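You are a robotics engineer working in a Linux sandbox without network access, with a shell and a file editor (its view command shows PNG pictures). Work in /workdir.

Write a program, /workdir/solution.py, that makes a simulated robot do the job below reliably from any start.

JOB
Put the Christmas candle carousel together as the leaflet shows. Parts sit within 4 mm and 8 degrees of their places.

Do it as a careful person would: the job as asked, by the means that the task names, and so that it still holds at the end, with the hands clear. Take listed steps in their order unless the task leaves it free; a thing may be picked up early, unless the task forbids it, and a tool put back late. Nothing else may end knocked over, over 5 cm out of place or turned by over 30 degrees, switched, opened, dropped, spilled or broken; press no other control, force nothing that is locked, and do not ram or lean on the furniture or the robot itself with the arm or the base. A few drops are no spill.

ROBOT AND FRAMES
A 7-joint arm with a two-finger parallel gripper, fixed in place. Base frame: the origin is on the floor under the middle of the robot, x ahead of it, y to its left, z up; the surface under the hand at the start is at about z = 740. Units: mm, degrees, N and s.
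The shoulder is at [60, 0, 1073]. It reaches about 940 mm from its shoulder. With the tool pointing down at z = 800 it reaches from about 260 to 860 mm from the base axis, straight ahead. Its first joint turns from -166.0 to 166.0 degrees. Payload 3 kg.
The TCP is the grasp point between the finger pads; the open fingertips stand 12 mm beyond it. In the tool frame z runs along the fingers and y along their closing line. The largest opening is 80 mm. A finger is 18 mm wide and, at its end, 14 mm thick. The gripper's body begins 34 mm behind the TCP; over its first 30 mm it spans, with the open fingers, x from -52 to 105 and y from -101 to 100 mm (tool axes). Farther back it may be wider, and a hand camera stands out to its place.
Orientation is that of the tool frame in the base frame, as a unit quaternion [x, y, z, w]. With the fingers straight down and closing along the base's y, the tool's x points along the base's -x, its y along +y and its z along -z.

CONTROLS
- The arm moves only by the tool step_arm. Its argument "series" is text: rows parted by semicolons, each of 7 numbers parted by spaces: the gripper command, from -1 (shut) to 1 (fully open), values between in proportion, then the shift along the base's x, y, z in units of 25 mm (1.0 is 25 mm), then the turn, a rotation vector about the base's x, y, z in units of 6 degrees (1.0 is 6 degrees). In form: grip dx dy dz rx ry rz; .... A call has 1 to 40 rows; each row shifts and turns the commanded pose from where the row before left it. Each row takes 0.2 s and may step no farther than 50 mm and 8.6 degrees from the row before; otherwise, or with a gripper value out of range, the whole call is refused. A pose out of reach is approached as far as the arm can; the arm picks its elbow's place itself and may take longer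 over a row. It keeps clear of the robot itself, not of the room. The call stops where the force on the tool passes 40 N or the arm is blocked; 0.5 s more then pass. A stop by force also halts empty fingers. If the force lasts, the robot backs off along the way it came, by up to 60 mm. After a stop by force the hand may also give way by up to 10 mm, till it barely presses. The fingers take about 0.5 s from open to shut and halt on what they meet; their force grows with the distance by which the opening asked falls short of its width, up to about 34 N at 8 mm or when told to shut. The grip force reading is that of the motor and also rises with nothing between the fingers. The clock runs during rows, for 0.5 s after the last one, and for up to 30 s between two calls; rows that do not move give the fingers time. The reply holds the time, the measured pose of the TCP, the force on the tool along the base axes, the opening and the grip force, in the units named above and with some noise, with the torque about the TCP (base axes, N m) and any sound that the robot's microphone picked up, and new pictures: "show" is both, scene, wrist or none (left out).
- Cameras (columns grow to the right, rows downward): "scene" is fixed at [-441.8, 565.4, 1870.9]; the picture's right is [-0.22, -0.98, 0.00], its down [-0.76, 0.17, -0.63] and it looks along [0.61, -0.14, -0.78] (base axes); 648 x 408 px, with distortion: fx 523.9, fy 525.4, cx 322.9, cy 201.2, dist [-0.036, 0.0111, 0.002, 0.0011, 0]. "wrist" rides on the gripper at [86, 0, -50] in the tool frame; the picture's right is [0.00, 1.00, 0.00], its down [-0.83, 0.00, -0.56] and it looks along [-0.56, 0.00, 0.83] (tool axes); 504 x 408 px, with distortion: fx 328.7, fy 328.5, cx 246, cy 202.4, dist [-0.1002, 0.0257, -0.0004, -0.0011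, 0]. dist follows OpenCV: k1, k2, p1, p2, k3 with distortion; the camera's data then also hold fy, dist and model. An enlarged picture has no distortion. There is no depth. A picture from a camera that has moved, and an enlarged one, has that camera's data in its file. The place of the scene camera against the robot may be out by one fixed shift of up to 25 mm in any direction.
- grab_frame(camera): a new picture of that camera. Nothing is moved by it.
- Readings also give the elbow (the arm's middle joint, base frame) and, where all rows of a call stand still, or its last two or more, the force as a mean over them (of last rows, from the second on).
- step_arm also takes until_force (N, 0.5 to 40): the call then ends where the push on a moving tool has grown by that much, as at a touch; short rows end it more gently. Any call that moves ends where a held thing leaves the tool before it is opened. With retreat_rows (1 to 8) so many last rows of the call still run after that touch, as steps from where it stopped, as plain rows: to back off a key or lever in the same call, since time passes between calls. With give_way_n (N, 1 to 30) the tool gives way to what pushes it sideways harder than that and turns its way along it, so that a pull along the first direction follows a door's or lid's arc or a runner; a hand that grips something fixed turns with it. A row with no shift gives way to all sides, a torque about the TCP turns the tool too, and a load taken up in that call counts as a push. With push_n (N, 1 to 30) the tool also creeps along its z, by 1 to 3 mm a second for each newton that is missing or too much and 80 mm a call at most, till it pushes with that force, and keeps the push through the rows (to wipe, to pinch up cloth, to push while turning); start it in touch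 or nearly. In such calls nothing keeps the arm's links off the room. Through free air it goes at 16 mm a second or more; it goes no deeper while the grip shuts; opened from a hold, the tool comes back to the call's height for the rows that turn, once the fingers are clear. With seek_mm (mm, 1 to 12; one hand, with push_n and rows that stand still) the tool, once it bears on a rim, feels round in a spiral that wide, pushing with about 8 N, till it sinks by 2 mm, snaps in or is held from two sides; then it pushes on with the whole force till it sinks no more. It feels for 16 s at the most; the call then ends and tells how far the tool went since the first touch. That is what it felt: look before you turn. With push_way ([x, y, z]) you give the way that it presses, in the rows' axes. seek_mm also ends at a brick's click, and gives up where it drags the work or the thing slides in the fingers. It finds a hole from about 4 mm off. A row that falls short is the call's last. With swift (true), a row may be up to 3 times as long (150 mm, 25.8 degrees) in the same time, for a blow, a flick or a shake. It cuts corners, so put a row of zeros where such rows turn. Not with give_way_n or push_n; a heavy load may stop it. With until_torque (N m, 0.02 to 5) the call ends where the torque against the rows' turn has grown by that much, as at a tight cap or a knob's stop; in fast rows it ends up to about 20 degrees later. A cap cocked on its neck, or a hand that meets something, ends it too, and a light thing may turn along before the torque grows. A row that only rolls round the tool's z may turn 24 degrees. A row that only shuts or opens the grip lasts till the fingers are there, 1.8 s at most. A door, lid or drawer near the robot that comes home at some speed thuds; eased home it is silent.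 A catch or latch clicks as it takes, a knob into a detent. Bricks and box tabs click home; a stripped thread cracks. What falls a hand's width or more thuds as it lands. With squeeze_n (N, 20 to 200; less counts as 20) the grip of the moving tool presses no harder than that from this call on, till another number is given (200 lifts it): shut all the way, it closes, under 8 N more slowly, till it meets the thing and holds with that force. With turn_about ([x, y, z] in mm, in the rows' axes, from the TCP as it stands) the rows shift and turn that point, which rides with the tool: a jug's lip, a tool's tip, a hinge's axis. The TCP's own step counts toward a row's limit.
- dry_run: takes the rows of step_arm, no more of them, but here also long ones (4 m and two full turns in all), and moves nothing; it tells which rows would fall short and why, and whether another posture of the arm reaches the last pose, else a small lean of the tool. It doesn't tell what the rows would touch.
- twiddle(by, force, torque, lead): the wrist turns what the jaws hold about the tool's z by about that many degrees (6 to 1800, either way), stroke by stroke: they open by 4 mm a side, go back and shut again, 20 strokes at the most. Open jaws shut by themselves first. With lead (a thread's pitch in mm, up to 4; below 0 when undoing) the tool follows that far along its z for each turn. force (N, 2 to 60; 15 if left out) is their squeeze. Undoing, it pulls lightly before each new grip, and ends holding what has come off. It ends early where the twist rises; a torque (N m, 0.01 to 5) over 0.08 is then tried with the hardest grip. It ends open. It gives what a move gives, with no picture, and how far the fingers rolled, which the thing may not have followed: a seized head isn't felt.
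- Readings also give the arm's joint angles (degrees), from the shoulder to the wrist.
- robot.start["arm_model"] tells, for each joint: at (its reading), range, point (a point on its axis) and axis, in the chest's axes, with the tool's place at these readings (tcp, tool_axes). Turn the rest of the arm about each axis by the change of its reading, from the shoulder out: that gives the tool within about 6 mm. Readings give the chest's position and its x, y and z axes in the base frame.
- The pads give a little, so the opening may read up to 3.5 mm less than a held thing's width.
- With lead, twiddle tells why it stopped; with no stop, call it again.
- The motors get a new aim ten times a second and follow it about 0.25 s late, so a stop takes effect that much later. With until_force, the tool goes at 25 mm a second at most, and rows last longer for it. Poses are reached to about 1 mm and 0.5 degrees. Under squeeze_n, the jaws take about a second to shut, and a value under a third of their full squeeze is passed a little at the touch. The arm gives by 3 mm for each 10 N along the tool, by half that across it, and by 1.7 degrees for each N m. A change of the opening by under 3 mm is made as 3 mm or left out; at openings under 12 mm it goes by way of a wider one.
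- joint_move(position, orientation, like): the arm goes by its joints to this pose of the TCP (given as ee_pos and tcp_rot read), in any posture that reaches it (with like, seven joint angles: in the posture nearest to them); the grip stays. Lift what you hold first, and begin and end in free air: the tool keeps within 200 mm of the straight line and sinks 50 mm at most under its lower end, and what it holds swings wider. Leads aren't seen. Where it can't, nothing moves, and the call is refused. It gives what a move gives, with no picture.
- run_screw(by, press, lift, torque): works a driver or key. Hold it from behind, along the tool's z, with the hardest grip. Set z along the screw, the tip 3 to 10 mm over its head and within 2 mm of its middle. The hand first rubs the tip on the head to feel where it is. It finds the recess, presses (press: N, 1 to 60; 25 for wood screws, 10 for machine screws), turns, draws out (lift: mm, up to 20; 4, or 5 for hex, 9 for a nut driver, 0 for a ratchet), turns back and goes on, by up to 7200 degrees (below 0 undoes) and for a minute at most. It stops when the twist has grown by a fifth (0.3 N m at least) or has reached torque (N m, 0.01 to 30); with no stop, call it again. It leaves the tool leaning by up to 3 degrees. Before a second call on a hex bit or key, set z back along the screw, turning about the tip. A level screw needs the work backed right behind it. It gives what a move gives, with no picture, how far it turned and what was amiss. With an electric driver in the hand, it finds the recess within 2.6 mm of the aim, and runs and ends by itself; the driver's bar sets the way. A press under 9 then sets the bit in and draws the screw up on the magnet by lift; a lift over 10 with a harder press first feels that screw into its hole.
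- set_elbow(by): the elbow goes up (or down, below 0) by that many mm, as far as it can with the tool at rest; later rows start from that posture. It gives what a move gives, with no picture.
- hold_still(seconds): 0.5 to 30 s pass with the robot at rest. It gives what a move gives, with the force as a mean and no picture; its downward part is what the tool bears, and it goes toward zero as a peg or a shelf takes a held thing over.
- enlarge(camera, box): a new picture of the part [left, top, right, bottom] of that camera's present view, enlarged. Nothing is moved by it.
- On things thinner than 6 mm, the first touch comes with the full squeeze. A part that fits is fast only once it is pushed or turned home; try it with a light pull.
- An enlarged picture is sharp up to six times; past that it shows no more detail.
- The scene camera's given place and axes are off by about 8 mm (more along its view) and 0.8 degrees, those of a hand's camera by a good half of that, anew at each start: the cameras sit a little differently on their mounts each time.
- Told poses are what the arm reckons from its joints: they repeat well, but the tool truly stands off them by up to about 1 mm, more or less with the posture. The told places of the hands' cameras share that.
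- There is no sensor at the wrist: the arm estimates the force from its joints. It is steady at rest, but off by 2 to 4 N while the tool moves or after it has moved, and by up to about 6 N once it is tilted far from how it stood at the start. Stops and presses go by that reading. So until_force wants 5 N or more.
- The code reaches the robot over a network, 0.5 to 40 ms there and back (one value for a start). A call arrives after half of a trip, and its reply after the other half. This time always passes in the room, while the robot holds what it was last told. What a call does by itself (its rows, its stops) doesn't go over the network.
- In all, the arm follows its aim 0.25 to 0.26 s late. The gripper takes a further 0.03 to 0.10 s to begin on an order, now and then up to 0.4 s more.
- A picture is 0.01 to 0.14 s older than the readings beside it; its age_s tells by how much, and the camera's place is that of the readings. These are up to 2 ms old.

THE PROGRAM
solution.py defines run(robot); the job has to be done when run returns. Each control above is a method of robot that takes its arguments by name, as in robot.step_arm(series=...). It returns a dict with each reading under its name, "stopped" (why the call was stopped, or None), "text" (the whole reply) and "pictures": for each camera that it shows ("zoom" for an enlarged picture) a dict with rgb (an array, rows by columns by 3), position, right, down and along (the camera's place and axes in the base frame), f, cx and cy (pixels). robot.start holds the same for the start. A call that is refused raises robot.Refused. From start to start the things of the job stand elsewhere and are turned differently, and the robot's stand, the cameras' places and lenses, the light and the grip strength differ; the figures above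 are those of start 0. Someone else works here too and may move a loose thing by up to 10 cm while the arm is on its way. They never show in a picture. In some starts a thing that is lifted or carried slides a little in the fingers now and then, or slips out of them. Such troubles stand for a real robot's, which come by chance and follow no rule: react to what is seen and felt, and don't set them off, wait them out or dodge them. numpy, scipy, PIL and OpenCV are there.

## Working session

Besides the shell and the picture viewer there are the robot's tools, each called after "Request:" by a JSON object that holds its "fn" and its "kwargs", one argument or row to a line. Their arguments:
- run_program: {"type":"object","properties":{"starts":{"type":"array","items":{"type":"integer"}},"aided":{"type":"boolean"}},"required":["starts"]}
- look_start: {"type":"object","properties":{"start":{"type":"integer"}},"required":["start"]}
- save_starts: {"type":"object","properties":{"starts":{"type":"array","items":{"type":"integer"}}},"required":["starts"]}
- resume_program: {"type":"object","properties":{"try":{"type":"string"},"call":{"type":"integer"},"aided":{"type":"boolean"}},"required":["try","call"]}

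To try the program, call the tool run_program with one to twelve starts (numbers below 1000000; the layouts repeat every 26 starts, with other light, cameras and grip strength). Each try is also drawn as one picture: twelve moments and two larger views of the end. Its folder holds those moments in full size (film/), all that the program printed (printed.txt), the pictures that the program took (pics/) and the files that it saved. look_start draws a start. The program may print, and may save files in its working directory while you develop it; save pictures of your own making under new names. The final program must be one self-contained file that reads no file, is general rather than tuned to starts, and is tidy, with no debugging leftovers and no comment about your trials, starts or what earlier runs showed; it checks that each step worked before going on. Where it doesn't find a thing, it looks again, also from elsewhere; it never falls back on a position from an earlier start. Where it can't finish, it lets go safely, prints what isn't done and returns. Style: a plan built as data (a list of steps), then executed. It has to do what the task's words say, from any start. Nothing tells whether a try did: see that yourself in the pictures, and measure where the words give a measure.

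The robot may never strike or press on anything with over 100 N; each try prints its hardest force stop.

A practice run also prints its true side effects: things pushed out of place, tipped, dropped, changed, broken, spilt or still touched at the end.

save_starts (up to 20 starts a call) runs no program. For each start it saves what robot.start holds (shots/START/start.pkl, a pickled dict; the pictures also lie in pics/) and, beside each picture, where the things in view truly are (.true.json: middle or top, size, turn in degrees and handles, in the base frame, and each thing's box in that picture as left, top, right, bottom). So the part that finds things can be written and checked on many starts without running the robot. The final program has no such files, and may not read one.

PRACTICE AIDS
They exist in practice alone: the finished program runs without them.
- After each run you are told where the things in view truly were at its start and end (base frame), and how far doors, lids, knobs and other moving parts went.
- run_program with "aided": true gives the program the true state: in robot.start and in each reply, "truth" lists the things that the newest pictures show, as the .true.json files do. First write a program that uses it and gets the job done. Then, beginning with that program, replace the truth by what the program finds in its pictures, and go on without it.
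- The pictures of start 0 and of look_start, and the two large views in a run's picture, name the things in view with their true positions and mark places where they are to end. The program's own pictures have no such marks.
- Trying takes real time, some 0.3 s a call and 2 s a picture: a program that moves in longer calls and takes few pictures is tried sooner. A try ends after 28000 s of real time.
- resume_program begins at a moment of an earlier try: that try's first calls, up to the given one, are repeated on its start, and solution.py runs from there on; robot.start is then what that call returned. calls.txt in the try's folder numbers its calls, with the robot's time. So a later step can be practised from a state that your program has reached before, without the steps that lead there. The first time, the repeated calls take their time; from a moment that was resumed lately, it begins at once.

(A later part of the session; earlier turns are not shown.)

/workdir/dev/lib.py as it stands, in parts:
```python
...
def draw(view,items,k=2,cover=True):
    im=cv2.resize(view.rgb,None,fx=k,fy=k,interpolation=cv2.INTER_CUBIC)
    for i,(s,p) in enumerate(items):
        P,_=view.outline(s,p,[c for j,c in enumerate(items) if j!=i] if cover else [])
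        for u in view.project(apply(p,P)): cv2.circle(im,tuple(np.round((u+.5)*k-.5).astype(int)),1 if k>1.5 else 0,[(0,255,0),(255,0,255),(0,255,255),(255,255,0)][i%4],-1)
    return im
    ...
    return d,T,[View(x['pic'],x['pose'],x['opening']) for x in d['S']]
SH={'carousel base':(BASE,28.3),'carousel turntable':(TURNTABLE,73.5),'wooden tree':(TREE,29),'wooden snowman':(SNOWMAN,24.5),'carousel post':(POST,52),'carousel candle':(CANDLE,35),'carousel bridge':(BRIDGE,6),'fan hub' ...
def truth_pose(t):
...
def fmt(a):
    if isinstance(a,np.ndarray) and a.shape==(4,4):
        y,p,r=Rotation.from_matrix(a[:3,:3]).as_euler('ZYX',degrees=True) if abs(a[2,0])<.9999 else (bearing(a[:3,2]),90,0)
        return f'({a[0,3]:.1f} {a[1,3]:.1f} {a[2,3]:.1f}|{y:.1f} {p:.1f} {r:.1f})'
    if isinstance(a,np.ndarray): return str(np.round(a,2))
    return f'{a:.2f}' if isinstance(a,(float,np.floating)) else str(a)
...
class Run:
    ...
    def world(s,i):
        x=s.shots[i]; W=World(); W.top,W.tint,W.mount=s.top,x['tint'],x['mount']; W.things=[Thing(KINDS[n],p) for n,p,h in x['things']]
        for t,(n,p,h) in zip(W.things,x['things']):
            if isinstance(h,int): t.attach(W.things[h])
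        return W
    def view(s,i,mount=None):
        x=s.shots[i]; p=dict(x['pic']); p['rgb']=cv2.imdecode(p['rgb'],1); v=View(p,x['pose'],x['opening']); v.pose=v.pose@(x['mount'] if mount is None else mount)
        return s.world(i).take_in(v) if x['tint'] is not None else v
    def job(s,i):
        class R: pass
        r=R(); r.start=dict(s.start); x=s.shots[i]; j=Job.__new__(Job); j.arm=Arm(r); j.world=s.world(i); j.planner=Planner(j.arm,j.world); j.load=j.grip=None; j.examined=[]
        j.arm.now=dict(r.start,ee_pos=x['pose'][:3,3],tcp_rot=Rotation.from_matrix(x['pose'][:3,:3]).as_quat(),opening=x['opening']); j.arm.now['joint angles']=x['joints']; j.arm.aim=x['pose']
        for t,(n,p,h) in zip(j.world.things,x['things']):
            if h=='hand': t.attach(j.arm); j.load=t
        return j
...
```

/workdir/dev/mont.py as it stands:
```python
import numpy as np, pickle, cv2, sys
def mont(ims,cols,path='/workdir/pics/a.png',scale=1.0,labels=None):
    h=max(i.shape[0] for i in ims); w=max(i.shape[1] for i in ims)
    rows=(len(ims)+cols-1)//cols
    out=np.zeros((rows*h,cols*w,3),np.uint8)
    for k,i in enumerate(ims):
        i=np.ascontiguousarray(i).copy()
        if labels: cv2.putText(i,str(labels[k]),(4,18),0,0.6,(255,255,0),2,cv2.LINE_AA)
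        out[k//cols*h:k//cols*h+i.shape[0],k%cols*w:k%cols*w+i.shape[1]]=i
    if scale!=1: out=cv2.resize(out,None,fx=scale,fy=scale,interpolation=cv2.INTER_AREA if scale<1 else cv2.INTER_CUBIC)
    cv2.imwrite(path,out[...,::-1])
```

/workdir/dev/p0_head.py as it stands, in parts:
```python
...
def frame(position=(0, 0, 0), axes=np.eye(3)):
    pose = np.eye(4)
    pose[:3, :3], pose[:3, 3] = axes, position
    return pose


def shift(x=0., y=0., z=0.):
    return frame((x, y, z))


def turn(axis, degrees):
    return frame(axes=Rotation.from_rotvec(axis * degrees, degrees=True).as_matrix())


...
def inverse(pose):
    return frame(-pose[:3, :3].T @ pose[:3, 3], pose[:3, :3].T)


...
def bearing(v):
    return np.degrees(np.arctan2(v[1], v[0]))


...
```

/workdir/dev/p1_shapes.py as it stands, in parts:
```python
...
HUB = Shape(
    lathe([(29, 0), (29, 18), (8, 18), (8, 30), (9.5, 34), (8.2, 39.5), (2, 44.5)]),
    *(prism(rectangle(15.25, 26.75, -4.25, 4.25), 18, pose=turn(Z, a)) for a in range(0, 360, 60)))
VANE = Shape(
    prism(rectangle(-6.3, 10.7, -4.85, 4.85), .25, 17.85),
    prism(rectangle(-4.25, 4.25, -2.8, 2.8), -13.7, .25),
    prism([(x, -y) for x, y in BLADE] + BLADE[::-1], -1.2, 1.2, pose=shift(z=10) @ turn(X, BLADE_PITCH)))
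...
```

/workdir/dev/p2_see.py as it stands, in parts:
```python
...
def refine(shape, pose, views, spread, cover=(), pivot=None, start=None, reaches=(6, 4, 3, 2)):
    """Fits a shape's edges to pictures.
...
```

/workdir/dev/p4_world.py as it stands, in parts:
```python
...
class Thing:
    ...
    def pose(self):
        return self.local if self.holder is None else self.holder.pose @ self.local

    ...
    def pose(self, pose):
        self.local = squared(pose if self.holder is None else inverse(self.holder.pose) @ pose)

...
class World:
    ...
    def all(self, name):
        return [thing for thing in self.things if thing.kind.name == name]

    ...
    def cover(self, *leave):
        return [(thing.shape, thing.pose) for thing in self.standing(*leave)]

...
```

View /workdir/pics/a.png

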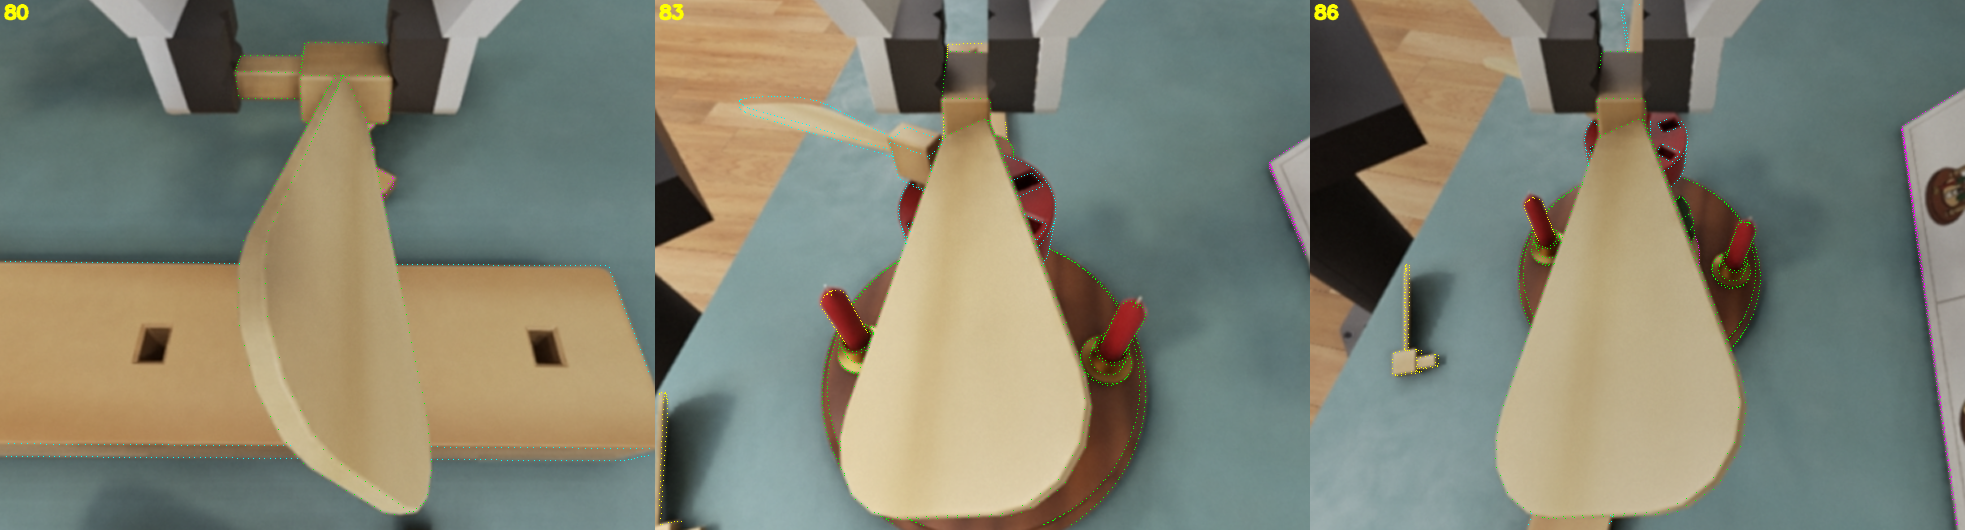

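```bash
cd /workdir/dev && ./lg 019_start20 1100 1190 140 | grep -v "sight vane" | head -50
```

```text
#256 1102   sight hub (421.6 430.2 881.9|-2.7 1.7 -0.5) 0.17 383 1
1102 TROUBLE the hub is not where it was
#259 1112 follow (419.5 428.7 739.9|117.2 -0.1 0.2) 0.67 985
#260 1116   sight hub (421.7 430.0 881.8|-3.2 1.8 -0.7) 0.18 372 1
1116 TROUBLE the hub is not where it was
#263 1126 follow (419.5 428.6 739.8|117.1 -0.1 0.2) 0.68 979
#264 1130   sight hub (421.6 430.0 881.7|-3.7 1.7 -0.5) 0.18 375 1
1130 TROUBLE the hub is not where it was
#267 1140 follow (419.6 428.7 739.9|117.0 -0.2 0.3) 0.68 989
#268 1144   sight hub (421.6 430.5 881.8|-3.6 1.8 -0.5) 0.19 371 1
1144 TROUBLE the hub is not where it was
1144 unload (559.1 202.0 755.0|45.8 -0.3 -28.0)
#269 1150 TROUBLE something has been moved
#272 1162 follow (419.8 429.0 739.4|117.4 -0.2 0.2) 0.64 892
1162 unload (647.4 227.8 755.1|-134.2 0.0 -28.0)
#273 1167 TROUBLE something has been moved
#276 1177 follow (420.1 429.2 739.8|169.6 -0.4 0.3) 0.76 418
1177 unload (725.0 -52.7 759.8|172.7 15.9 -0.7)
#277 1188 END cpu 291.01 wall 3275.75
```

```bash
cd /workdir/dev && ./lg 019_start20 520 600 130 | head -70; python3 -c "
from lib import *
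r=Run('019_start20'); last=None
for i,x in enumerate(r.shots):
    h=[(u['centre'],u['yaw']) for u in x['truth'] or [] if u['name']=='fan hub']
    if h and (last is None or np.linalg.norm(np.array(h[0][0])-last)>5): print(i,x['call'],h); last=np.array(h[0][0])
"
```

```text
 520   inserted 0.03 [0 0] [ 1.1 -1.   1.3] (444.6 428.5 933.7|-1.3 0.7 -179.3)
#98  525   sight hub (418.8 428.9 882.8|-1.4 2.3 0.7) 0.59 688 1
 525   sight vane (441.7 427.8 901.9|-0.8 3.7 -1.0) 0.68 241 1
 525   seat 2.06 2.20
 525   seat 2.06 2.20
 525 move vane 32 7.16 (704.3 37.2 745.8|-60.2 -9.4 -90.0) tool (706.5 37.4 753.5|-60.2 0.0 -180.0)
#99  529   sight vane (704.5 37.6 745.1|-59.6 -9.0 -90.2) 0.82 327 1
 532   gripped 31.40 (706.9 38.1 753.3|-59.9 0.1 179.9)
 536   sight vane (704.5 36.9 815.0|-59.6 -9.0 -90.2) 0.76 304 1
#100  540   sight vane (731.4 138.4 811.2|-137.1 -11.0 -89.4) 0.72 314 1
#101  545 move vane 9.40 3.39 (733.3 136.9 755.0|-144.3 0.4 -28.0) tool (738.6 125.9 777.5|-150.0 11.0 151.4)
#102  549   sight vane (730.9 137.1 755.1|-141.7 0.6 -28.7) 0.75 181 1
 552   gripped 9.10 (736.5 126.1 777.5|-147.3 11.0 151.5)
 556   sight vane (751.4 110.8 816.3|-141.5 0.0 -27.6) 0.68 199 1
#103  562   sight vane (398.1 429.7 950.0|178.5 -2.2 -1.4) 0.66 200 1
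#104  565   sight vane (397.8 429.5 926.1|178.3 -2.5 -0.4) 0.68 199 1
#105  565   sight hub (420.2 428.7 882.3|-1.0 2.7 0.2) 0.50 499 1
 567   inserted 0.40 [0 0] [1.5 1.9 0.9] (397.7 429.9 935.7|179.1 10.1 -180.0)
#106  572   sight hub (421.3 429.3 881.2|-3.0 1.6 -0.3) 0.62 805 1
 572   sight vane (398.4 428.8 906.6|177.8 2.6 1.7) 0.61 201 3
 572   seat 7.24 4.39
#107 #108 #109  582   sight vane (398.7 429.9 903.6|178.3 3.5 -2.4) 0.70 510 1
 582   seat 4.12 5.74
 582 move vane 9.40 7.22 (398.7 429.9 903.6|178.3 3.5 -2.4) tool (395.0 428.9 930.0|179.4 -20.5 177.4)
#110  586   sight vane (398.8 430.0 903.5|178.3 4.4 -3.8) 0.71 210 1
 589   gripped 9.10 (394.2 428.0 929.6|179.4 -20.6 177.5)
 593   sight vane (399.1 426.2 973.6|178.3 4.2 -2.8) 0.71 201 1
#111  598   sight vane (400.3 430.1 948.4|176.9 -1.7 1.2) 0.77 202 1
#112  598   sight hub (421.4 428.7 881.2|-4.1 1.6 -0.2) 0.16 360 1
 598 TROUBLE the hub is not where it was
0 4 [([501.0, 200.0, 762.0], -146.0)]
77 410 [([500.0, 200.0, 832.0], -146.0)]
78 414 [([419.0, 428.0, 970.0], -123.0)]
79 417 [([419.0, 427.0, 945.0], -122.0)]
80 424 [([420.0, 429.0, 907.0], -122.0)]
111 593 [([420.0, 426.0, 977.0], -121.0)]
112 598 [([422.0, 430.0, 950.0], -123.0)]
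113 602 [([388.0, 488.0, 1011.0], -179.0)]
114 605 [([430.0, 444.0, 1019.0], -69.0)]
115 608 [([483.0, 406.0, 1011.0], 41.0)]
116 612 [([422.0, 430.0, 951.0], -123.0)]
117 616 [([389.0, 488.0, 1011.0], -180.0)]
118 619 [([432.0, 443.0, 1019.0], -70.0)]
119 622 [([485.0, 405.0, 1011.0], 40.0)]
120 626 [([423.0, 430.0, 951.0], -123.0)]
121 630 [([389.0, 487.0, 1010.0], -180.0)]
122 633 [([432.0, 443.0, 1019.0], -70.0)]
123 636 [([484.0, 406.0, 1011.0], 40.0)]
124 640 [([423.0, 430.0, 950.0], -123.0)]
125 644 [([389.0, 488.0, 1011.0], -179.0)]
126 647 [([432.0, 443.0, 1018.0], -70.0)]
127 650 [([484.0, 406.0, 1011.0], 40.0)]
128 654 [([422.0, 430.0, 950.0], -123.0)]
129 658 [([389.0, 488.0, 1011.0], -180.0)]
130 661 [([431.0, 444.0, 1018.0], -70.0)]
131 664 [([483.0, 406.0, 1011.0], 40.0)]
132 668 [([422.0, 431.0, 951.0], -122.0)]
133 672 [([389.0, 488.0, 1010.0], -180.0)]
134 675 [([432.0, 443.0, 1018.0], -70.0)]
135 678 [([483.0, 406.0, 1010.0], 40.0)]
136 682 [([422.0, 429.0, 951.0], -122.0)]
137 686 [([389.0, 487.0, 1010.0], -180.0)]
138 689 [([432.0, 443.0, 1019.0], -69.0)]
139 692 [([483.0, 405.0, 1010.0], 40.0)]
140 696 [([422.0, 430.0, 950.0], -123.0)]
141 700 [([389.0, 488.0, 1010.0], -180.0)]
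142 703 [([431.0, 444.0, 1018.0], -70.0)]
143 706 [([483.0, 406.0, 1010.0], 40.0)]
144 710 [([422.0, 430.0, 950.0], -123.0)]
145 714 [([390.0, 487.0, 1010.0], -180.0)]
146 717 [([433.0, 443.0, 1018.0], -70.0)]
147 720 [([483.0, 406.0, 1009.0], 40.0)]
148 724 [([422.0, 431.0, 950.0], -122.0)]
149 728 [([390.0, 488.0, 1010.0], -180.0)]
150 731 [([432.0, 444.0, 1018.0], -70.0)]
151 734 [([484.0, 406.0, 1009.0], 40.0)]
152 738 [([422.0, 428.0, 950.0], -123.0)]
153 742 [([389.0, 486.0, 1009.0], -180.0)]
154 745 [([431.0, 441.0, 1017.0], -70.0)]
155 748 [([483.0, 404.0, 1010.0], 40.0)]
156 752 [([423.0, 431.0, 949.0], -123.0)]
157 756 [([390.0, 488.0, 1010.0], -180.0)]
158 759 [([433.0, 444.0, 1017.0], -69.0)]
159 762 [([484.0, 407.0, 1010.0], 40.0)]
160 766 [([421.0, 430.0, 949.0], -123.0)]
161 770 [([389.0, 487.0, 1009.0], -179.0)]
162 773 [([432.0, 444.0, 1017.0], -69.0)]
163 776 [([483.0, 406.0, 1009.0], 40.0)]
164 780 [([422.0, 430.0, 950.0], -123.0)]
165 784 [([389.0, 487.0, 1009.0], -179.0)]
166 787 [([432.0, 444.0, 1017.0], -69.0)]
167 790 [([483.0, 406.0, 1009.0], 41.0)]
168 794 [([422.0, 431.0, 949.0], -123.0)]
169 798 [([390.0, 487.0, 1009.0], -179.0)]
170 801 [([432.0, 444.0, 1017.0], -69.0)]
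171 804 [([483.0, 407.0, 1009.0], 40.0)]
172 808 [([422.0, 430.0, 949.0], -122.0)]
173 812 [([390.0, 487.0, 1009.0], -179.0)]
174 815 [([432.0, 443.0, 1016.0], -69.0)]
175 818 [([483.0, 407.0, 1009.0], 41.0)]
176 822 [([421.0, 428.0, 949.0], -92.0)]
177 826 [([379.0, 630.0, 1008.0], -171.0)]
178 829 [([427.0, 592.0, 1016.0], -61.0)]
179 832 [([483.0, 563.0, 1009.0], 49.0)]
180 836 [([421.0, 432.0, 949.0], -122.0)]
181 840 [([388.0, 487.0, 1008.0], -179.0)]
182 843 [([431.0, 445.0, 1016.0], -69.0)]
183 846 [([482.0, 407.0, 1008.0], 40.0)]
184 850 [([421.0, 426.0, 949.0], -92.0)]
185 854 [([547.0, 419.0, 1008.0], 166.0)]
186 857 [([578.0, 367.0, 1016.0], -84.0)]
187 860 [([617.0, 317.0, 1008.0], 26.0)]
188 864 [([421.0, 431.0, 949.0], -122.0)]
189 868 [([388.0, 487.0, 1008.0], -180.0)]
190 871 [([431.0, 444.0, 1016.0], -69.0)]
191 874 [([482.0, 407.0, 1008.0], 40.0)]
192 878 [([422.0, 429.0, 949.0], -123.0)]
193 882 [([390.0, 486.0, 1007.0], -179.0)]
194 885 [([432.0, 444.0, 1016.0], -69.0)]
195 888 [([483.0, 407.0, 1008.0], 40.0)]
196 892 [([422.0, 430.0, 949.0], -123.0)]
197 896 [([391.0, 487.0, 1008.0], -180.0)]
198 899 [([432.0, 444.0, 1015.0], -69.0)]
199 902 [([483.0, 407.0, 1008.0], 40.0)]
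200 906 [([422.0, 430.0, 948.0], -123.0)]
201 910 [([390.0, 487.0, 1008.0], -180.0)]
202 913 [([432.0, 444.0, 1015.0], -69.0)]
203 916 [([482.0, 407.0, 1007.0], 40.0)]
204 920 [([422.0, 430.0, 948.0], -122.0)]
205 924 [([390.0, 486.0, 1007.0], -180.0)]
206 927 [([432.0, 444.0, 1015.0], -69.0)]
207 930 [([483.0, 406.0, 1007.0], 40.0)]
208 934 [([422.0, 430.0, 948.0], -123.0)]
209 938 [([391.0, 486.0, 1007.0], 180.0)]
210 941 [([433.0, 443.0, 1015.0], -69.0)]
211 944 [([483.0, 407.0, 1007.0], 40.0)]
212 948 [([421.0, 430.0, 948.0], -123.0)]
213 952 [([390.0, 487.0, 1007.0], 180.0)]
214 955 [([432.0, 443.0, 1015.0], -70.0)]
215 958 [([482.0, 407.0, 1007.0], 40.0)]
216 962 [([422.0, 430.0, 948.0], -122.0)]
217 966 [([391.0, 487.0, 1007.0], 180.0)]
218 969 [([433.0, 443.0, 1015.0], -70.0)]
219 972 [([482.0, 407.0, 1007.0], 40.0)]
220 976 [([422.0, 430.0, 947.0], -122.0)]
221 980 [([390.0, 486.0, 1007.0], 180.0)]
222 983 [([432.0, 444.0, 1014.0], -69.0)]
223 986 [([482.0, 407.0, 1007.0], 40.0)]
224 990 [([422.0, 430.0, 948.0], -122.0)]
225 994 [([390.0, 486.0, 1007.0], 180.0)]
226 997 [([433.0, 444.0, 1014.0], -69.0)]
227 1000 [([482.0, 407.0, 1006.0], 40.0)]
228 1004 [([422.0, 431.0, 949.0], -122.0)]
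229 1008 [([390.0, 486.0, 1007.0], 180.0)]
230 1011 [([433.0, 444.0, 1013.0], -69.0)]
231 1014 [([482.0, 407.0, 1006.0], 40.0)]
232 1018 [([423.0, 430.0, 948.0], -123.0)]
233 1022 [([391.0, 486.0, 1006.0], 180.0)]
234 1025 [([433.0, 444.0, 1013.0], -70.0)]
235 1028 [([482.0, 407.0, 1006.0], 40.0)]
236 1032 [([422.0, 430.0, 948.0], -122.0)]
237 1036 [([390.0, 486.0, 1006.0], 180.0)]
238 1039 [([432.0, 444.0, 1013.0], -69.0)]
239 1042 [([481.0, 407.0, 1006.0], 40.0)]
240 1046 [([422.0, 430.0, 947.0], -122.0)]
241 1050 [([390.0, 485.0, 1006.0], 180.0)]
242 1053 [([433.0, 444.0, 1014.0], -70.0)]
243 1056 [([481.0, 406.0, 1006.0], 39.0)]
244 1060 [([422.0, 431.0, 948.0], -123.0)]
245 1064 [([391.0, 486.0, 1006.0], 180.0)]
246 1067 [([433.0, 444.0, 1013.0], -69.0)]
247 1070 [([482.0, 407.0, 1005.0], 40.0)]
248 1074 [([422.0, 430.0, 947.0], -122.0)]
249 1078 [([391.0, 486.0, 1006.0], 180.0)]
250 1081 [([432.0, 444.0, 1013.0], -70.0)]
251 1084 [([481.0, 407.0, 1006.0], 39.0)]
252 1088 [([422.0, 430.0, 947.0], -122.0)]
253 1092 [([390.0, 486.0, 1006.0], 180.0)]
254 1095 [([433.0, 444.0, 1013.0], -70.0)]
255 1098 [([481.0, 407.0, 1005.0], 40.0)]
256 1102 [([422.0, 431.0, 947.0], -122.0)]
257 1106 [([390.0, 486.0, 1006.0], 180.0)]
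258 1109 [([432.0, 444.0, 1013.0], -70.0)]
259 1112 [([481.0, 407.0, 1006.0], 40.0)]
260 1116 [([422.0, 430.0, 947.0], -122.0)]
261 1120 [([391.0, 486.0, 1006.0], 180.0)]
262 1123 [([433.0, 444.0, 1013.0], -70.0)]
263 1126 [([481.0, 408.0, 1005.0], 40.0)]
264 1130 [([422.0, 430.0, 947.0], -123.0)]
265 1134 [([391.0, 486.0, 1006.0], 180.0)]
266 1137 [([432.0, 444.0, 1013.0], -69.0)]
267 1140 [([481.0, 407.0, 1005.0], 40.0)]
268 1144 [([422.0, 431.0, 946.0], -122.0)]
269 1150 [([545.0, 186.0, 798.0], 105.0)]
270 1156 [([502.0, 294.0, 1004.0], 157.0)]
271 1159 [([524.0, 240.0, 1011.0], -92.0)]
272 1162 [([555.0, 187.0, 1004.0], 17.0)]
273 1167 [([661.0, 246.0, 797.0], -75.0)]
274 1171 [([694.0, 269.0, 1004.0], 148.0)]
275 1174 [([708.0, 212.0, 1011.0], -101.0)]
276 1177 [([729.0, 155.0, 1004.0], 8.0)]
277 1181 [([747.0, -54.0, 807.0], -127.0)]
```

```bash
cd /workdir/dev; cat > t2.py <<'EOF'
from lib import *
import glob
zs=[]
for d in sorted(glob.glob('/workdir/runs/01[89]_start*')):
    name=d.split('/')[-1]; L=open(d+'/log.txt').read().split('\n'); r=Run(name)
    for k,l in enumerate(L):
        w=l.split()
        if len(w)>2 and w[1]=='inserted' and float(w[2])<2:
            p=np.array(l[l.index('(')+1:l.index('|')].split(),float)
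            if p[2]>920:
                x=next(s for s in r.shots if s['call']>int(w[0])) if any(s['call']>int(w[0]) for s in r.shots) else None
                if x is None: continue
                t=[u for u in x['truth'] if u['name']=='fan vane' and np.linalg.norm(np.array(u['centre'][:2])-p[:2])<45 and u['centre'][2]>880]
                if t:
                    u=min(t,key=lambda u:np.linalg.norm(np.array(u['centre'][:2])-p[:2])); zs.append((int(u['centre'][2]),u['tilt']))
from collections import Counter
print(sorted(Counter(zs).items()))
# canonical seat from finished carousels
for name in ('019_start3','019_start19'):
    r=Run(name); n=len(r.shots); idx=[i for i in range(n-4,n)]; W=r.world(n-1); vs=[r.view(i) for i in idx[-3:]]
    hub=W.all('hub')[0]; base=W.all('base')[0]
    p=base.pose@shift(z=144.5); p=frame(p[:3,3])@turn(Z,bearing(hub.pose[:3,0]))
    f=refine(HUB,p,vs,[2,2,2,2,2,3],W.cover(hub),p); print(name,fmt(hub.pose),fmt(f.pose),round(f.support,2),fmt(base.pose))
    for v in W.all('vane'):
        g=refine(VANE,v.pose,vs,[2,2,2,3,3,3],W.cover(v),reaches=(8,5,3,2,2)); rel=inverse(f.pose)@g.pose; a=round(bearing(rel[:3,3])/60)*60
        print('   ',fmt(turn(Z,-a)@rel),round(g.support,2),g.count)
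EOF
python3 t2.py; ./lg 019_start20 196 243 110 | grep -v "sight base" | head -24
```

```text
[((902, 5), 10), ((902, 6), 1), ((903, 4), 3), ((903, 5), 15), ((903, 6), 5), ((904, 3), 12), ((904, 4), 1), ((904, 6), 7), ((904, 7), 2), ((905, 3), 2), ((905, 6), 1), ((905, 8), 1), ((906, 2), 1), ((906, 7), 1), ((907, 5), 2), ((908, 3), 1), ((908, 5), 1), ((908, 7), 1)]
019_start3 (428.9 440.4 883.5|73.2 0.1 -0.2) (428.0 441.0 885.0|74.4 -0.4 -0.3) 0.63 (428.3 441.3 740.6|130.4 0.2 0.0)
    (21.3 -0.7 17.4|-1.4 2.5 -0.1) 0.72 373
    (21.4 -0.8 18.2|-1.3 2.6 -0.6) 0.74 371
    (21.1 -0.9 17.4|-1.6 3.2 -0.4) 0.74 382
    (21.3 -0.6 17.2|-1.6 2.5 -0.7) 0.76 369
    (21.3 -1.2 17.6|-1.4 3.5 -2.3) 0.76 357
    (21.3 -0.9 17.6|-1.7 2.2 -0.9) 0.77 382
019_start19 (419.1 482.8 882.2|145.5 1.1 0.6) (419.3 482.6 884.7|146.9 0.3 -0.7) 0.63 (419.4 482.1 740.0|138.0 0.8 -0.0)
    (21.4 -1.0 17.4|-1.4 3.4 -1.9) 0.74 376
    (21.3 -0.9 17.1|-1.5 2.5 -0.8) 0.76 388
    (21.1 -0.7 17.8|-1.5 2.2 -1.1) 0.77 406
    (21.3 -0.9 17.6|-1.2 2.3 -1.0) 0.72 387
    (21.4 -1.0 17.7|-1.4 3.2 0.3) 0.73 395
    (21.1 -1.0 18.1|-1.3 1.9 -0.1) 0.73 388
 199   sight candle (349.2 390.9 816.8|57.9 1.8 -0.3) 0.74 97 1
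 202   sight candle (349.6 391.4 790.3|57.9 0.9 -0.4) 0.81 98 1
 204   stop in row 4:  [ 0.2 -0.5 -0.4] [351.8 394.8 825.4]
 205   inserted 14.22 [0 0] [ 0.3 -0.3 -0.6] (351.8 394.8 825.3|-122.4 1.5 -179.8)
 208   sight candle (349.9 392.1 788.7|57.7 0.2 0.0) 0.80 86 1
 210   stop in row 3:  [ 0.7 -0.5  0.9] [352.7 397.  827.5]
 211   inserted 17.01 [1.4 0. ] [ 0.8 -0.8  0.8] (352.8 397.0 827.5|-122.4 1.5 -179.8)
 214   sight candle (350.2 392.8 787.6|58.2 0.2 -0.1) 0.79 98 1
 216   stop in row 6:  [-0.1 -0.3 -0.5] [351.4 394.5 812.5]
 217   inserted 2.06 [-1.4  0. ] [ 0.  -0.6 -0.4] (351.4 394.5 812.5|-122.8 1.9 179.9)
 220   sight candle (349.9 392.6 787.9|57.4 0.3 0.2) 0.80 98 1
 222   stop in row 3:  [ 1.4 -0.7 -0.7] [350.8 396.  826.4]
 223   inserted 16.36 [0.  1.4] [ 0.8 -1.  -0.8] (350.8 396.1 826.5|-122.8 2.0 -179.7)
 226   sight candle (350.6 393.4 787.6|57.5 -0.3 -0.2) 0.80 98 1
 228   stop in row 3:  [-2.5 -5.   7. ] [353.  395.1 825.9]
 229   inserted 15.81 [ 0.  -1.4] [ 0.3 -1.9 -0.4] (353.0 395.1 825.9|-122.8 1.9 179.9)
 232   sight candle (349.8 393.4 787.3|57.2 0.1 0.2) 0.79 84 1
 234   stop in row 2:  [ 1.8 -1.   0.8] [353.5 398.7 827.5]
 235   inserted 17.46 [2.8 0. ] [ 1.6 -1.1 -0.1] (353.6 398.7 827.5|-122.3 2.0 179.8)
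 238   sight candle (350.1 393.1 787.4|57.6 0.2 0.2) 0.80 84 1
 240   stop in row 6:  [-0.2 -1.3  1.4] [351.3 394.2 812.3]
 241   inserted 2.07 [-2.8  0. ] [-0.1 -1.3  0.7] (351.4 394.2 812.3|-122.3 2.2 -180.0)
 242 unload (656.0 400.0 740.3|30.0 0.0 0.0)
```

```bash
cd /workdir/dev && grep -v "look #\|find \|follow\|spin hub\|sight hub" ../runs/019_start16/log.txt | awk '$1>=300 && $1<=335' | cut -c1-120 | head -12; echo ...; grep -B4 "could not be gripped" ../runs/019_start16/log.txt | grep -v "look #" | cut -c1-140 | head -14; grep -B5 "slipped" ../runs/019_start16/log.txt | grep -v "look #" | cut -c1-140;  grep "find vane" ../runs/019_start16/log.txt | tail -4 | cut -c1-100; echo; grep -B3 "no vane can" ../runs/019_start14/log.txt | cut -c1-120; grep -A14 "not in its seat" ../runs/019_start19/log.txt | grep -v "look #" | cut -c1-130
```

```text
 301 TROUBLE the hub is not where it was
 311 spin turntable (480.6 396.2 763.6|106.3 0.2 0.4) (478.7 395.1 763.6|17.0 0.1 -0.2) [np.float64(0.4), np.float64(0.5
 311 move hub 58 2.74 (544.2 108.4 739.7|31.8 -0.0 -0.0) tool (544.2 108.4 754.7|166.8 0.1 180.0)
 318   gripped 56.60 (545.6 109.0 754.7|166.8 0.4 -179.9)
 326   sight base (476.0 396.8 740.0|-135.8 -0.3 0.1) 0.35 1026 3
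 326 TROUBLE the base is not where it was
 335 spin turntable (475.9 395.8 764.3|-72.6 -0.5 0.3) (476.7 394.8 763.7|16.9 0.3 -0.3) [np.float64(0.52), np.float64(0
...
 838 move vane 9.40 6.79 (742.8 268.8 754.9|143.0 13.7 -32.5) tool (733.6 264.2 771.6|151.5 0.0 163.6)
 842   sight vane (745.2 267.7 754.5|142.1 16.6 -29.5) 0.55 252 9
 845   gripped 5.30 (735.3 264.2 771.6|150.0 -0.1 163.5)
 847 TROUBLE the vane could not be gripped
--
 869 move vane 9.40 8.97 (746.4 260.7 753.9|143.9 13.3 -27.4) tool (733.2 255.1 776.5|-25.2 8.1 -153.1)
 873   sight vane (747.0 259.8 753.7|144.0 12.8 -27.6) 0.51 215 9
 876   gripped 4.90 (734.1 253.8 776.0|-24.9 8.2 -153.0)
 878 TROUBLE the vane could not be gripped
--
 888 move vane 9.40 17.22 (747.0 259.8 753.7|144.0 12.8 -27.6) tool (733.9 254.0 776.3|-25.0 8.5 -152.8)
 893   sight vane (748.6 258.4 753.7|145.1 11.0 -27.9) 0.53 218 9
 896   gripped 4.90 (735.6 252.3 775.7|-23.9 8.8 -152.8)
 898 TROUBLE the vane could not be gripped
 680   sight vane (767.3 18.7 745.9|-120.3 -9.4 -90.4) 0.82 292 1
 683   gripped 31.50 (768.7 17.0 754.4|-120.1 -0.0 -179.7)
 687   sight vane (766.8 19.2 814.4|-119.9 -8.9 -89.8) 0.74 313 1
 689 STOP joint_move the held thing left the tool; the commanded pose is now the measured one [788.   36.3 825.1]
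 690 TROUBLE the vane slipped out of the fingers
 642 find vane (971.3 11.8 745.6|-139.0 -6.8 -80.0) 0.43 0.91 1
 700 find vane (785.6 22.3 745.6|-162.2 -9.3 -90.0) 0.72 1.19 3
 700 find vane (750.8 265.0 752.3|141.3 10.0 -45.0) 0.54 0.94 2
1113 find vane (537.1 549.7 753.7|-116.6 -0.0 -28.0) 0.74 1.16 3

 884 spin turntable (411.8 467.4 762.5|86.0 0.5 -0.2) (412.8 467.4 762.6|54.5 0.3 -0.4) [np.float64(0.57), np.float64(0.
 884 find vane (-126.9 707.6 752.3|-62.6 10.0 -45.0) 0.37 0.58 1
 884 find vane (-119.5 709.1 759.1|-58.8 6.4 152.0) 0.43 0.70 1
 884 TROUBLE no vane can be taken
 582 TROUBLE the vane is not in its seat
 591 follow (418.8 482.6 740.3|137.5 -0.1 0.2) 0.63 1428
 591 spin turntable (420.0 482.2 764.1|17.0 0.3 0.0) (419.4 482.5 763.8|20.2 0.1 -0.2) [np.float64(0.61), np.float64(0.61), np.flo
 591 find vane (404.5 266.1 752.3|-14.4 10.0 -45.0) 0.36 0.71 1
 591 move vane 18 6.97 (403.5 275.3 755.2|-17.6 8.5 -41.2) tool (409.9 282.3 777.0|-107.6 0.0 -180.0)
 597   sight vane (403.0 274.9 755.2|-17.4 8.6 -41.3) 0.03 292 9
 597 TROUBLE the vane is not where it was
 608 follow (419.8 482.5 740.0|137.7 0.0 0.1) 0.72 1060
```

```bash
cd /workdir/dev && cat >> lib.py <<'EOF'
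def at(name,calls,k=1.2):
    r=Run(name); out=[]
    for c in calls:
        i=min(range(len(r.shots)),key=lambda i:abs(r.shots[i]['call']-c)); j=r.job(i)
        im=draw(r.view(i),[(t.shape,t.pose) for t in j.world.things],k)[::-1,::-1].copy(); cv2.putText(im,f'{name[4:]} #{i} c{r.shots[i]["call"]}',(4,16),0,.55,(255,255,0),2); out.append(im)
    return out
EOF
python3 -c "
from lib import *
mont(at('019_start16',[700,842,326])+at('019_start19',[597,591])+at('019_start14',[884]),3)
"; grep -v "look #\|follow\|spin \|sight hub" ../runs/019_start16/log.txt | awk '$1>=628 && $1<=682' | cut -c1-130
```

```text
 632   sight vane (747.0 268.7 752.0|139.6 8.2 -57.1) 0.34 268 9
 632 TROUBLE the vane is not where it was
 642 find vane (971.3 11.8 745.6|-139.0 -6.8 -80.0) 0.43 0.91 1
 642 move vane 8.80 14.49 (830.9 255.7 745.6|-84.9 -6.7 -79.8) tool (816.1 254.2 753.5|-174.9 0.0 -180.0)
 646   sight vane (830.6 256.4 745.4|-84.4 -6.6 -78.2) 0.81 314 1
 646 TROUBLE something has been moved
 656 move vane 8.80 14.01 (830.8 255.9 745.3|-85.0 -6.5 -78.3) tool (816.1 254.4 753.5|-175.0 0.0 -180.0)
 660   sight vane (830.9 256.4 745.2|-84.4 -6.6 -78.3) 0.80 313 1
 663   gripped 8.40 (816.1 254.3 754.1|-174.4 0.1 -179.8)
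 667   sight vane (830.3 256.3 815.8|-86.5 -5.6 -79.5) 0.59 96 32
 671   sight vane (770.1 16.7 788.9|-120.7 -7.3 -85.3) 0.66 123 32
 676 move vane 32 7.23 (768.0 17.9 745.8|-120.0 -9.4 -90.0) tool (769.2 16.0 753.5|-120.0 0.0 -180.0)
 680   sight vane (767.3 18.7 745.9|-120.3 -9.4 -90.4) 0.82 292 1
```

View /workdir/pics/a.png

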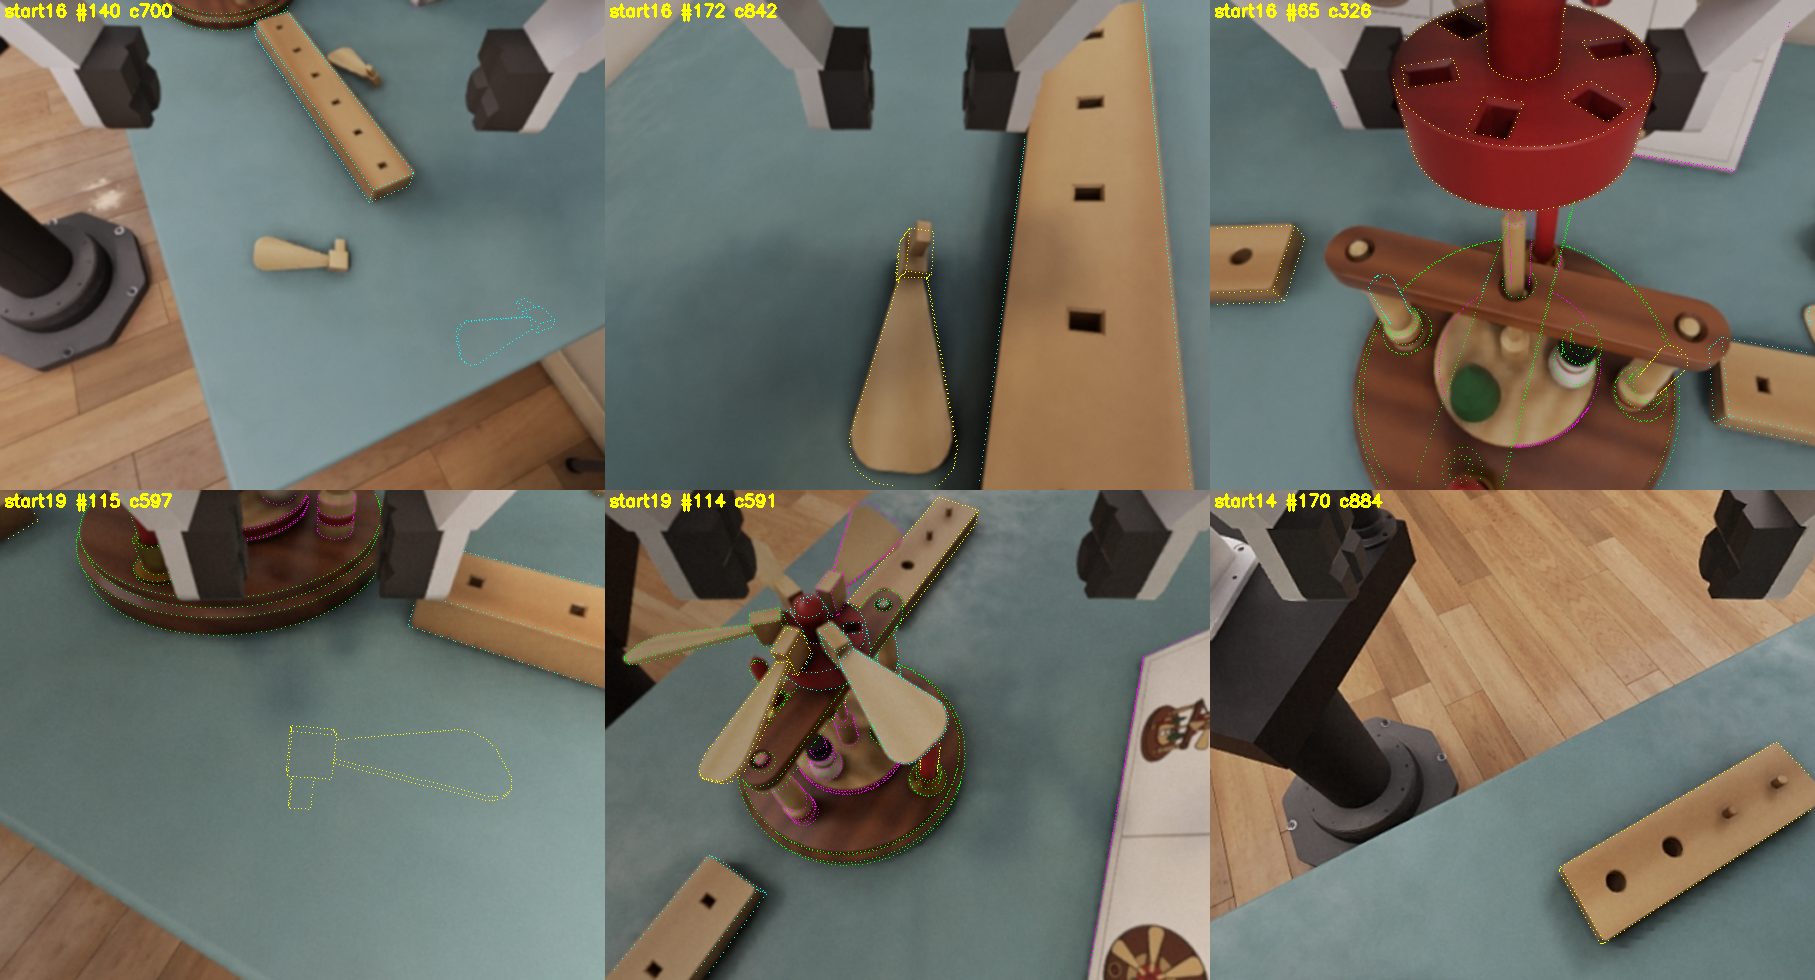

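```bash
cd /workdir/dev && grep -v "look #\|follow\|spin \|sight hub" ../runs/019_start16/log.txt | awk '$1>=535 && $1<=632' | cut -c1-130 | tail -32; python3 -c "
from lib import *
r=Run('019_start16'); last=[]
for i,x in enumerate(r.shots):
    if 430<x['call']<640:
        h=[(u['centre'],u['yaw'],u['tilt']) for u in x['truth'] or [] if u['name']=='fan vane' and np.linalg.norm(np.array(u['centre'][:2])-(725,285))<70]
        if h and h!=last: print(i,x['call'],h); last=h
" | tail -8
```

```text
 549   gripped 31.50 (801.4 369.5 755.7|-157.6 11.8 179.9)
 553   sight vane (799.4 370.8 815.6|-158.9 -6.1 -78.8) 0.40 282 32
 557   sight vane (775.2 201.4 811.9|-122.7 -11.1 -89.5) 0.39 286 32
 562 move vane 9.40 3.35 (779.0 199.8 755.2|-129.6 0.5 -28.0) tool (786.9 190.4 777.8|-135.3 11.1 151.4)
 566   sight vane (776.0 200.4 755.5|-125.0 0.6 -28.9) 0.76 190 1
 569   gripped 8.70 (785.1 191.3 778.5|-130.8 11.1 151.5)
 573   sight vane (797.4 184.0 808.3|-124.6 -0.2 -28.1) 0.72 164 1
 573 TROUBLE there is no clear way
 577   sight vane (774.4 275.1 999.5|107.9 -15.6 0.1) 0.75 204 32
 580   sight vane (730.9 158.4 1009.3|-167.5 -21.9 0.6) 0.72 202 1
 583   sight vane (821.5 72.4 1000.5|-82.3 -15.4 1.0) 0.78 202 1
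 588   sight vane (494.1 380.9 949.5|-46.0 2.6 1.9) 0.82 204 1
 591   sight vane (493.9 381.8 925.5|-45.9 2.6 2.4) 0.82 204 1
 591 TROUBLE the hub is not where it was
 595   sight vane (438.0 494.1 999.7|113.2 -15.5 -0.1) 0.71 203 1
 598   sight vane (463.4 383.7 1020.3|-137.1 -33.8 1.0) 0.73 204 1
 601   sight vane (571.4 351.8 999.7|-26.9 -15.5 0.5) 0.70 203 1
 605   sight vane (491.3 379.0 949.6|-48.1 3.7 2.3) 0.83 195 1
 608   sight vane (490.9 379.4 923.9|-48.2 3.9 2.2) 0.80 204 1
 610   stop in row 4:  [1.3 0.2 1.3] [491.8 377.3 943.7]
 611   inserted 8.70 [0 0] [ 1.1 -0.5  0.3] (490.9 376.9 943.5|-47.7 13.9 -177.0)
 614   sight vane (489.5 380.2 923.0|-48.6 4.9 3.1) 0.81 195 1
 616   stop in row 3:  [ 0.8 -0.5  1. ] [490.6 378.1 943.3]
 617   inserted 8.90 [1.4 0. ] [ 0.8 -0.3  0.1] (490.6 378.1 943.3|-47.4 14.7 -177.8)
 620   sight vane (489.0 380.3 922.6|-48.3 5.7 1.7) 0.79 204 1
 622   inserted -0.24 [-1.4  0. ] [0.6 0.8 0.6] (492.9 377.1 933.9|-46.3 14.5 -177.3)
 627   sight vane (489.9 381.3 900.5|-44.8 5.0 1.1) 0.64 181 1
 627   seat 2.36 2.28
 627   seat 2.36 2.28
 627 move vane 18 9.74 (749.5 268.4 752.2|143.0 9.9 -45.0) tool (740.5 263.5 774.1|-127.0 24.0 180.0)
 632   sight vane (747.0 268.7 752.0|139.6 8.2 -57.1) 0.34 268 9
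 632 TROUBLE the vane is not where it was
112 577 [([762.0, 309.0, 1013.0], 108.0, 16)]
```

```bash
cd /workdir/dev && grep -v "look #\|follow\|spin \|sight hub" ../runs/019_start16/log.txt | awk '$1>=425 && $1<=546' | cut -c1-130 | grep -v "  seat\|sight base" | head -34; python3 -c "
from lib import *
r=Run('019_start16'); last=[]
for i,x in enumerate(r.shots):
    if 430<x['call']<900:
        h=[(u['centre'],u['yaw'],u['tilt']) for u in x['truth'] or [] if u['name']=='fan vane' and u['tilt']>120]
        if h and h!=last: print(i,x['call'],h); last=h
" | head -3
```

```text
 425   gripped 9.10 (802.8 170.4 778.0|-142.3 11.2 151.4)
 429   sight vane (818.6 157.5 817.3|-136.7 0.2 -29.5) 0.67 170 1
 435   sight vane (455.1 391.7 950.5|-166.5 -0.2 -1.4) 0.58 182 32
 438   sight vane (455.4 390.9 925.9|-166.8 -0.5 0.6) 0.68 178 1
 440   inserted 0.24 [0 0] [0.8 0.4 1.6] (454.3 390.1 935.8|-167.4 12.6 -179.3)
 445   sight vane (455.5 391.3 902.4|-166.1 2.3 -1.2) 0.61 181 1
 445 move vane 32 7.34 (802.0 4.7 745.6|130.9 -6.7 -80.0) tool (799.9 4.1 753.5|132.1 0.0 180.0)
 450   sight vane (802.3 7.2 745.1|130.9 -6.5 -79.3) 0.80 287 1
 453   gripped 31.50 (800.1 6.6 753.6|132.0 -0.1 -180.0)
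 457   sight vane (803.3 8.5 814.7|132.0 -6.5 -79.6) 0.70 293 1
 462   sight vane (829.3 103.4 811.3|137.4 -11.7 -90.3) 0.70 293 1
 462 TROUBLE something has been moved
 466   sight vane (800.3 273.2 1018.5|83.8 -12.8 -79.8) 0.72 293 1
 469   sight vane (719.2 163.1 1026.6|-166.6 -18.5 -79.5) 0.71 293 1
 472   sight vane (839.6 93.2 1017.7|-56.5 -12.5 -79.9) 0.75 297 1
 472 unload (788.7 -52.3 746.0|168.5 -12.5 -79.9)
 476   sight vane (789.0 -52.3 791.2|168.5 -13.0 -79.5) 0.69 294 1
 481 move vane 32 6.90 (788.7 -52.3 746.0|168.5 -12.5 -79.9) tool (787.4 -54.1 753.5|170.7 0.0 180.0)
 485   sight vane (790.6 -49.9 745.8|161.7 -7.8 -80.2) 0.67 297 9
 488   gripped 31.50 (788.7 -51.3 754.3|163.9 0.0 180.0)
 492   sight vane (791.6 -49.3 814.5|162.8 -6.4 -79.6) 0.68 292 1
 496   sight vane (830.1 107.1 810.9|137.8 -11.9 -90.3) 0.70 293 1
 501 move vane 9.40 1.69 (828.8 104.3 754.8|130.4 -0.1 -28.5) tool (818.8 98.4 775.9|130.4 -0.1 151.5)
 505   sight vane (829.8 106.0 755.1|132.4 -0.1 -28.9) 0.71 205 1
 508   gripped 9.10 (819.9 99.5 776.1|132.4 -0.2 151.6)
 512   sight vane (805.7 84.2 816.8|131.9 -0.7 -29.4) 0.69 235 1
 517   sight vane (461.1 410.8 950.9|150.3 -0.6 0.5) 0.64 234 1
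 517 TROUBLE the hub is not where it was
 521   sight vane (441.9 490.3 1002.7|113.3 -5.6 -1.4) 0.67 234 1
 524   sight vane (467.7 389.2 1021.8|-136.7 -24.1 -1.9) 0.67 228 1
 527   sight vane (568.1 354.6 1002.7|-27.2 -6.6 -0.2) 0.67 235 1
 531   sight vane (499.1 400.6 950.9|11.8 -0.4 1.6) 0.68 235 1
 534   sight vane (496.6 399.8 925.4|13.7 0.3 2.3) 0.64 234 1
 536   inserted 0.60 [0 0] [1.7 0.5 0.8] (498.5 398.4 934.0|14.1 0.7 -175.6)
```

```bash
cd /workdir/dev && grep "find vane\|move vane" ../runs/019_start16/log.txt | head -9 | cut -c1-120; python3 -c "
from lib import *
r=Run('019_start16'); seen=[]
for i,x in enumerate(r.shots[:14]):
    for u in x['truth'] or []:
        if u['name']=='fan vane' and u['centre'] not in seen: seen.append(u['centre']); print(u['centre'],u['yaw'],u['tilt'])
mont(at('019_start16',[462,546,553,632])+at('019_start16',[646,667]),3)
"
```

```text
  46 find vane rack (697.8 215.0 740.5|137.3 0.1 -0.3) 0.63 1.09 4
  46 find vane (803.1 369.4 745.7|-159.2 -6.8 -79.9) 0.68 1.16 2
  46 find vane (802.0 4.7 745.6|130.9 -6.7 -80.0) 0.65 1.12 3
  46 find vane (565.5 55.9 745.8|-55.4 -9.4 -90.1) 0.61 1.02 3
  46 find vane (831.4 254.9 745.7|-87.0 -6.8 -80.0) 0.62 0.99 3
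  46 find vane (620.3 133.0 745.5|-20.0 -9.4 -90.1) 0.56 0.95 4
  46 find vane (746.8 269.7 752.2|144.4 9.9 -45.0) 0.53 0.92 4
 348 move vane 32 6.63 (564.9 57.1 745.6|-55.4 -9.4 -90.2) tool (567.1 57.4 753.6|-55.4 -0.0 179.8)
 370 move vane 9.40 3.06 (797.5 181.0 755.4|-139.7 0.6 -28.0) tool (803.6 170.4 777.9|-145.4 11.2 151.4)
[767.0, 354.0, 751.0] -158.0 80
[775.0, 33.0, 751.0] 131.0 80
[589.0, 28.0, 752.0] -55.0 90
[837.0, 219.0, 751.0] -84.0 80
[655.0, 125.0, 752.0] -19.0 90
```

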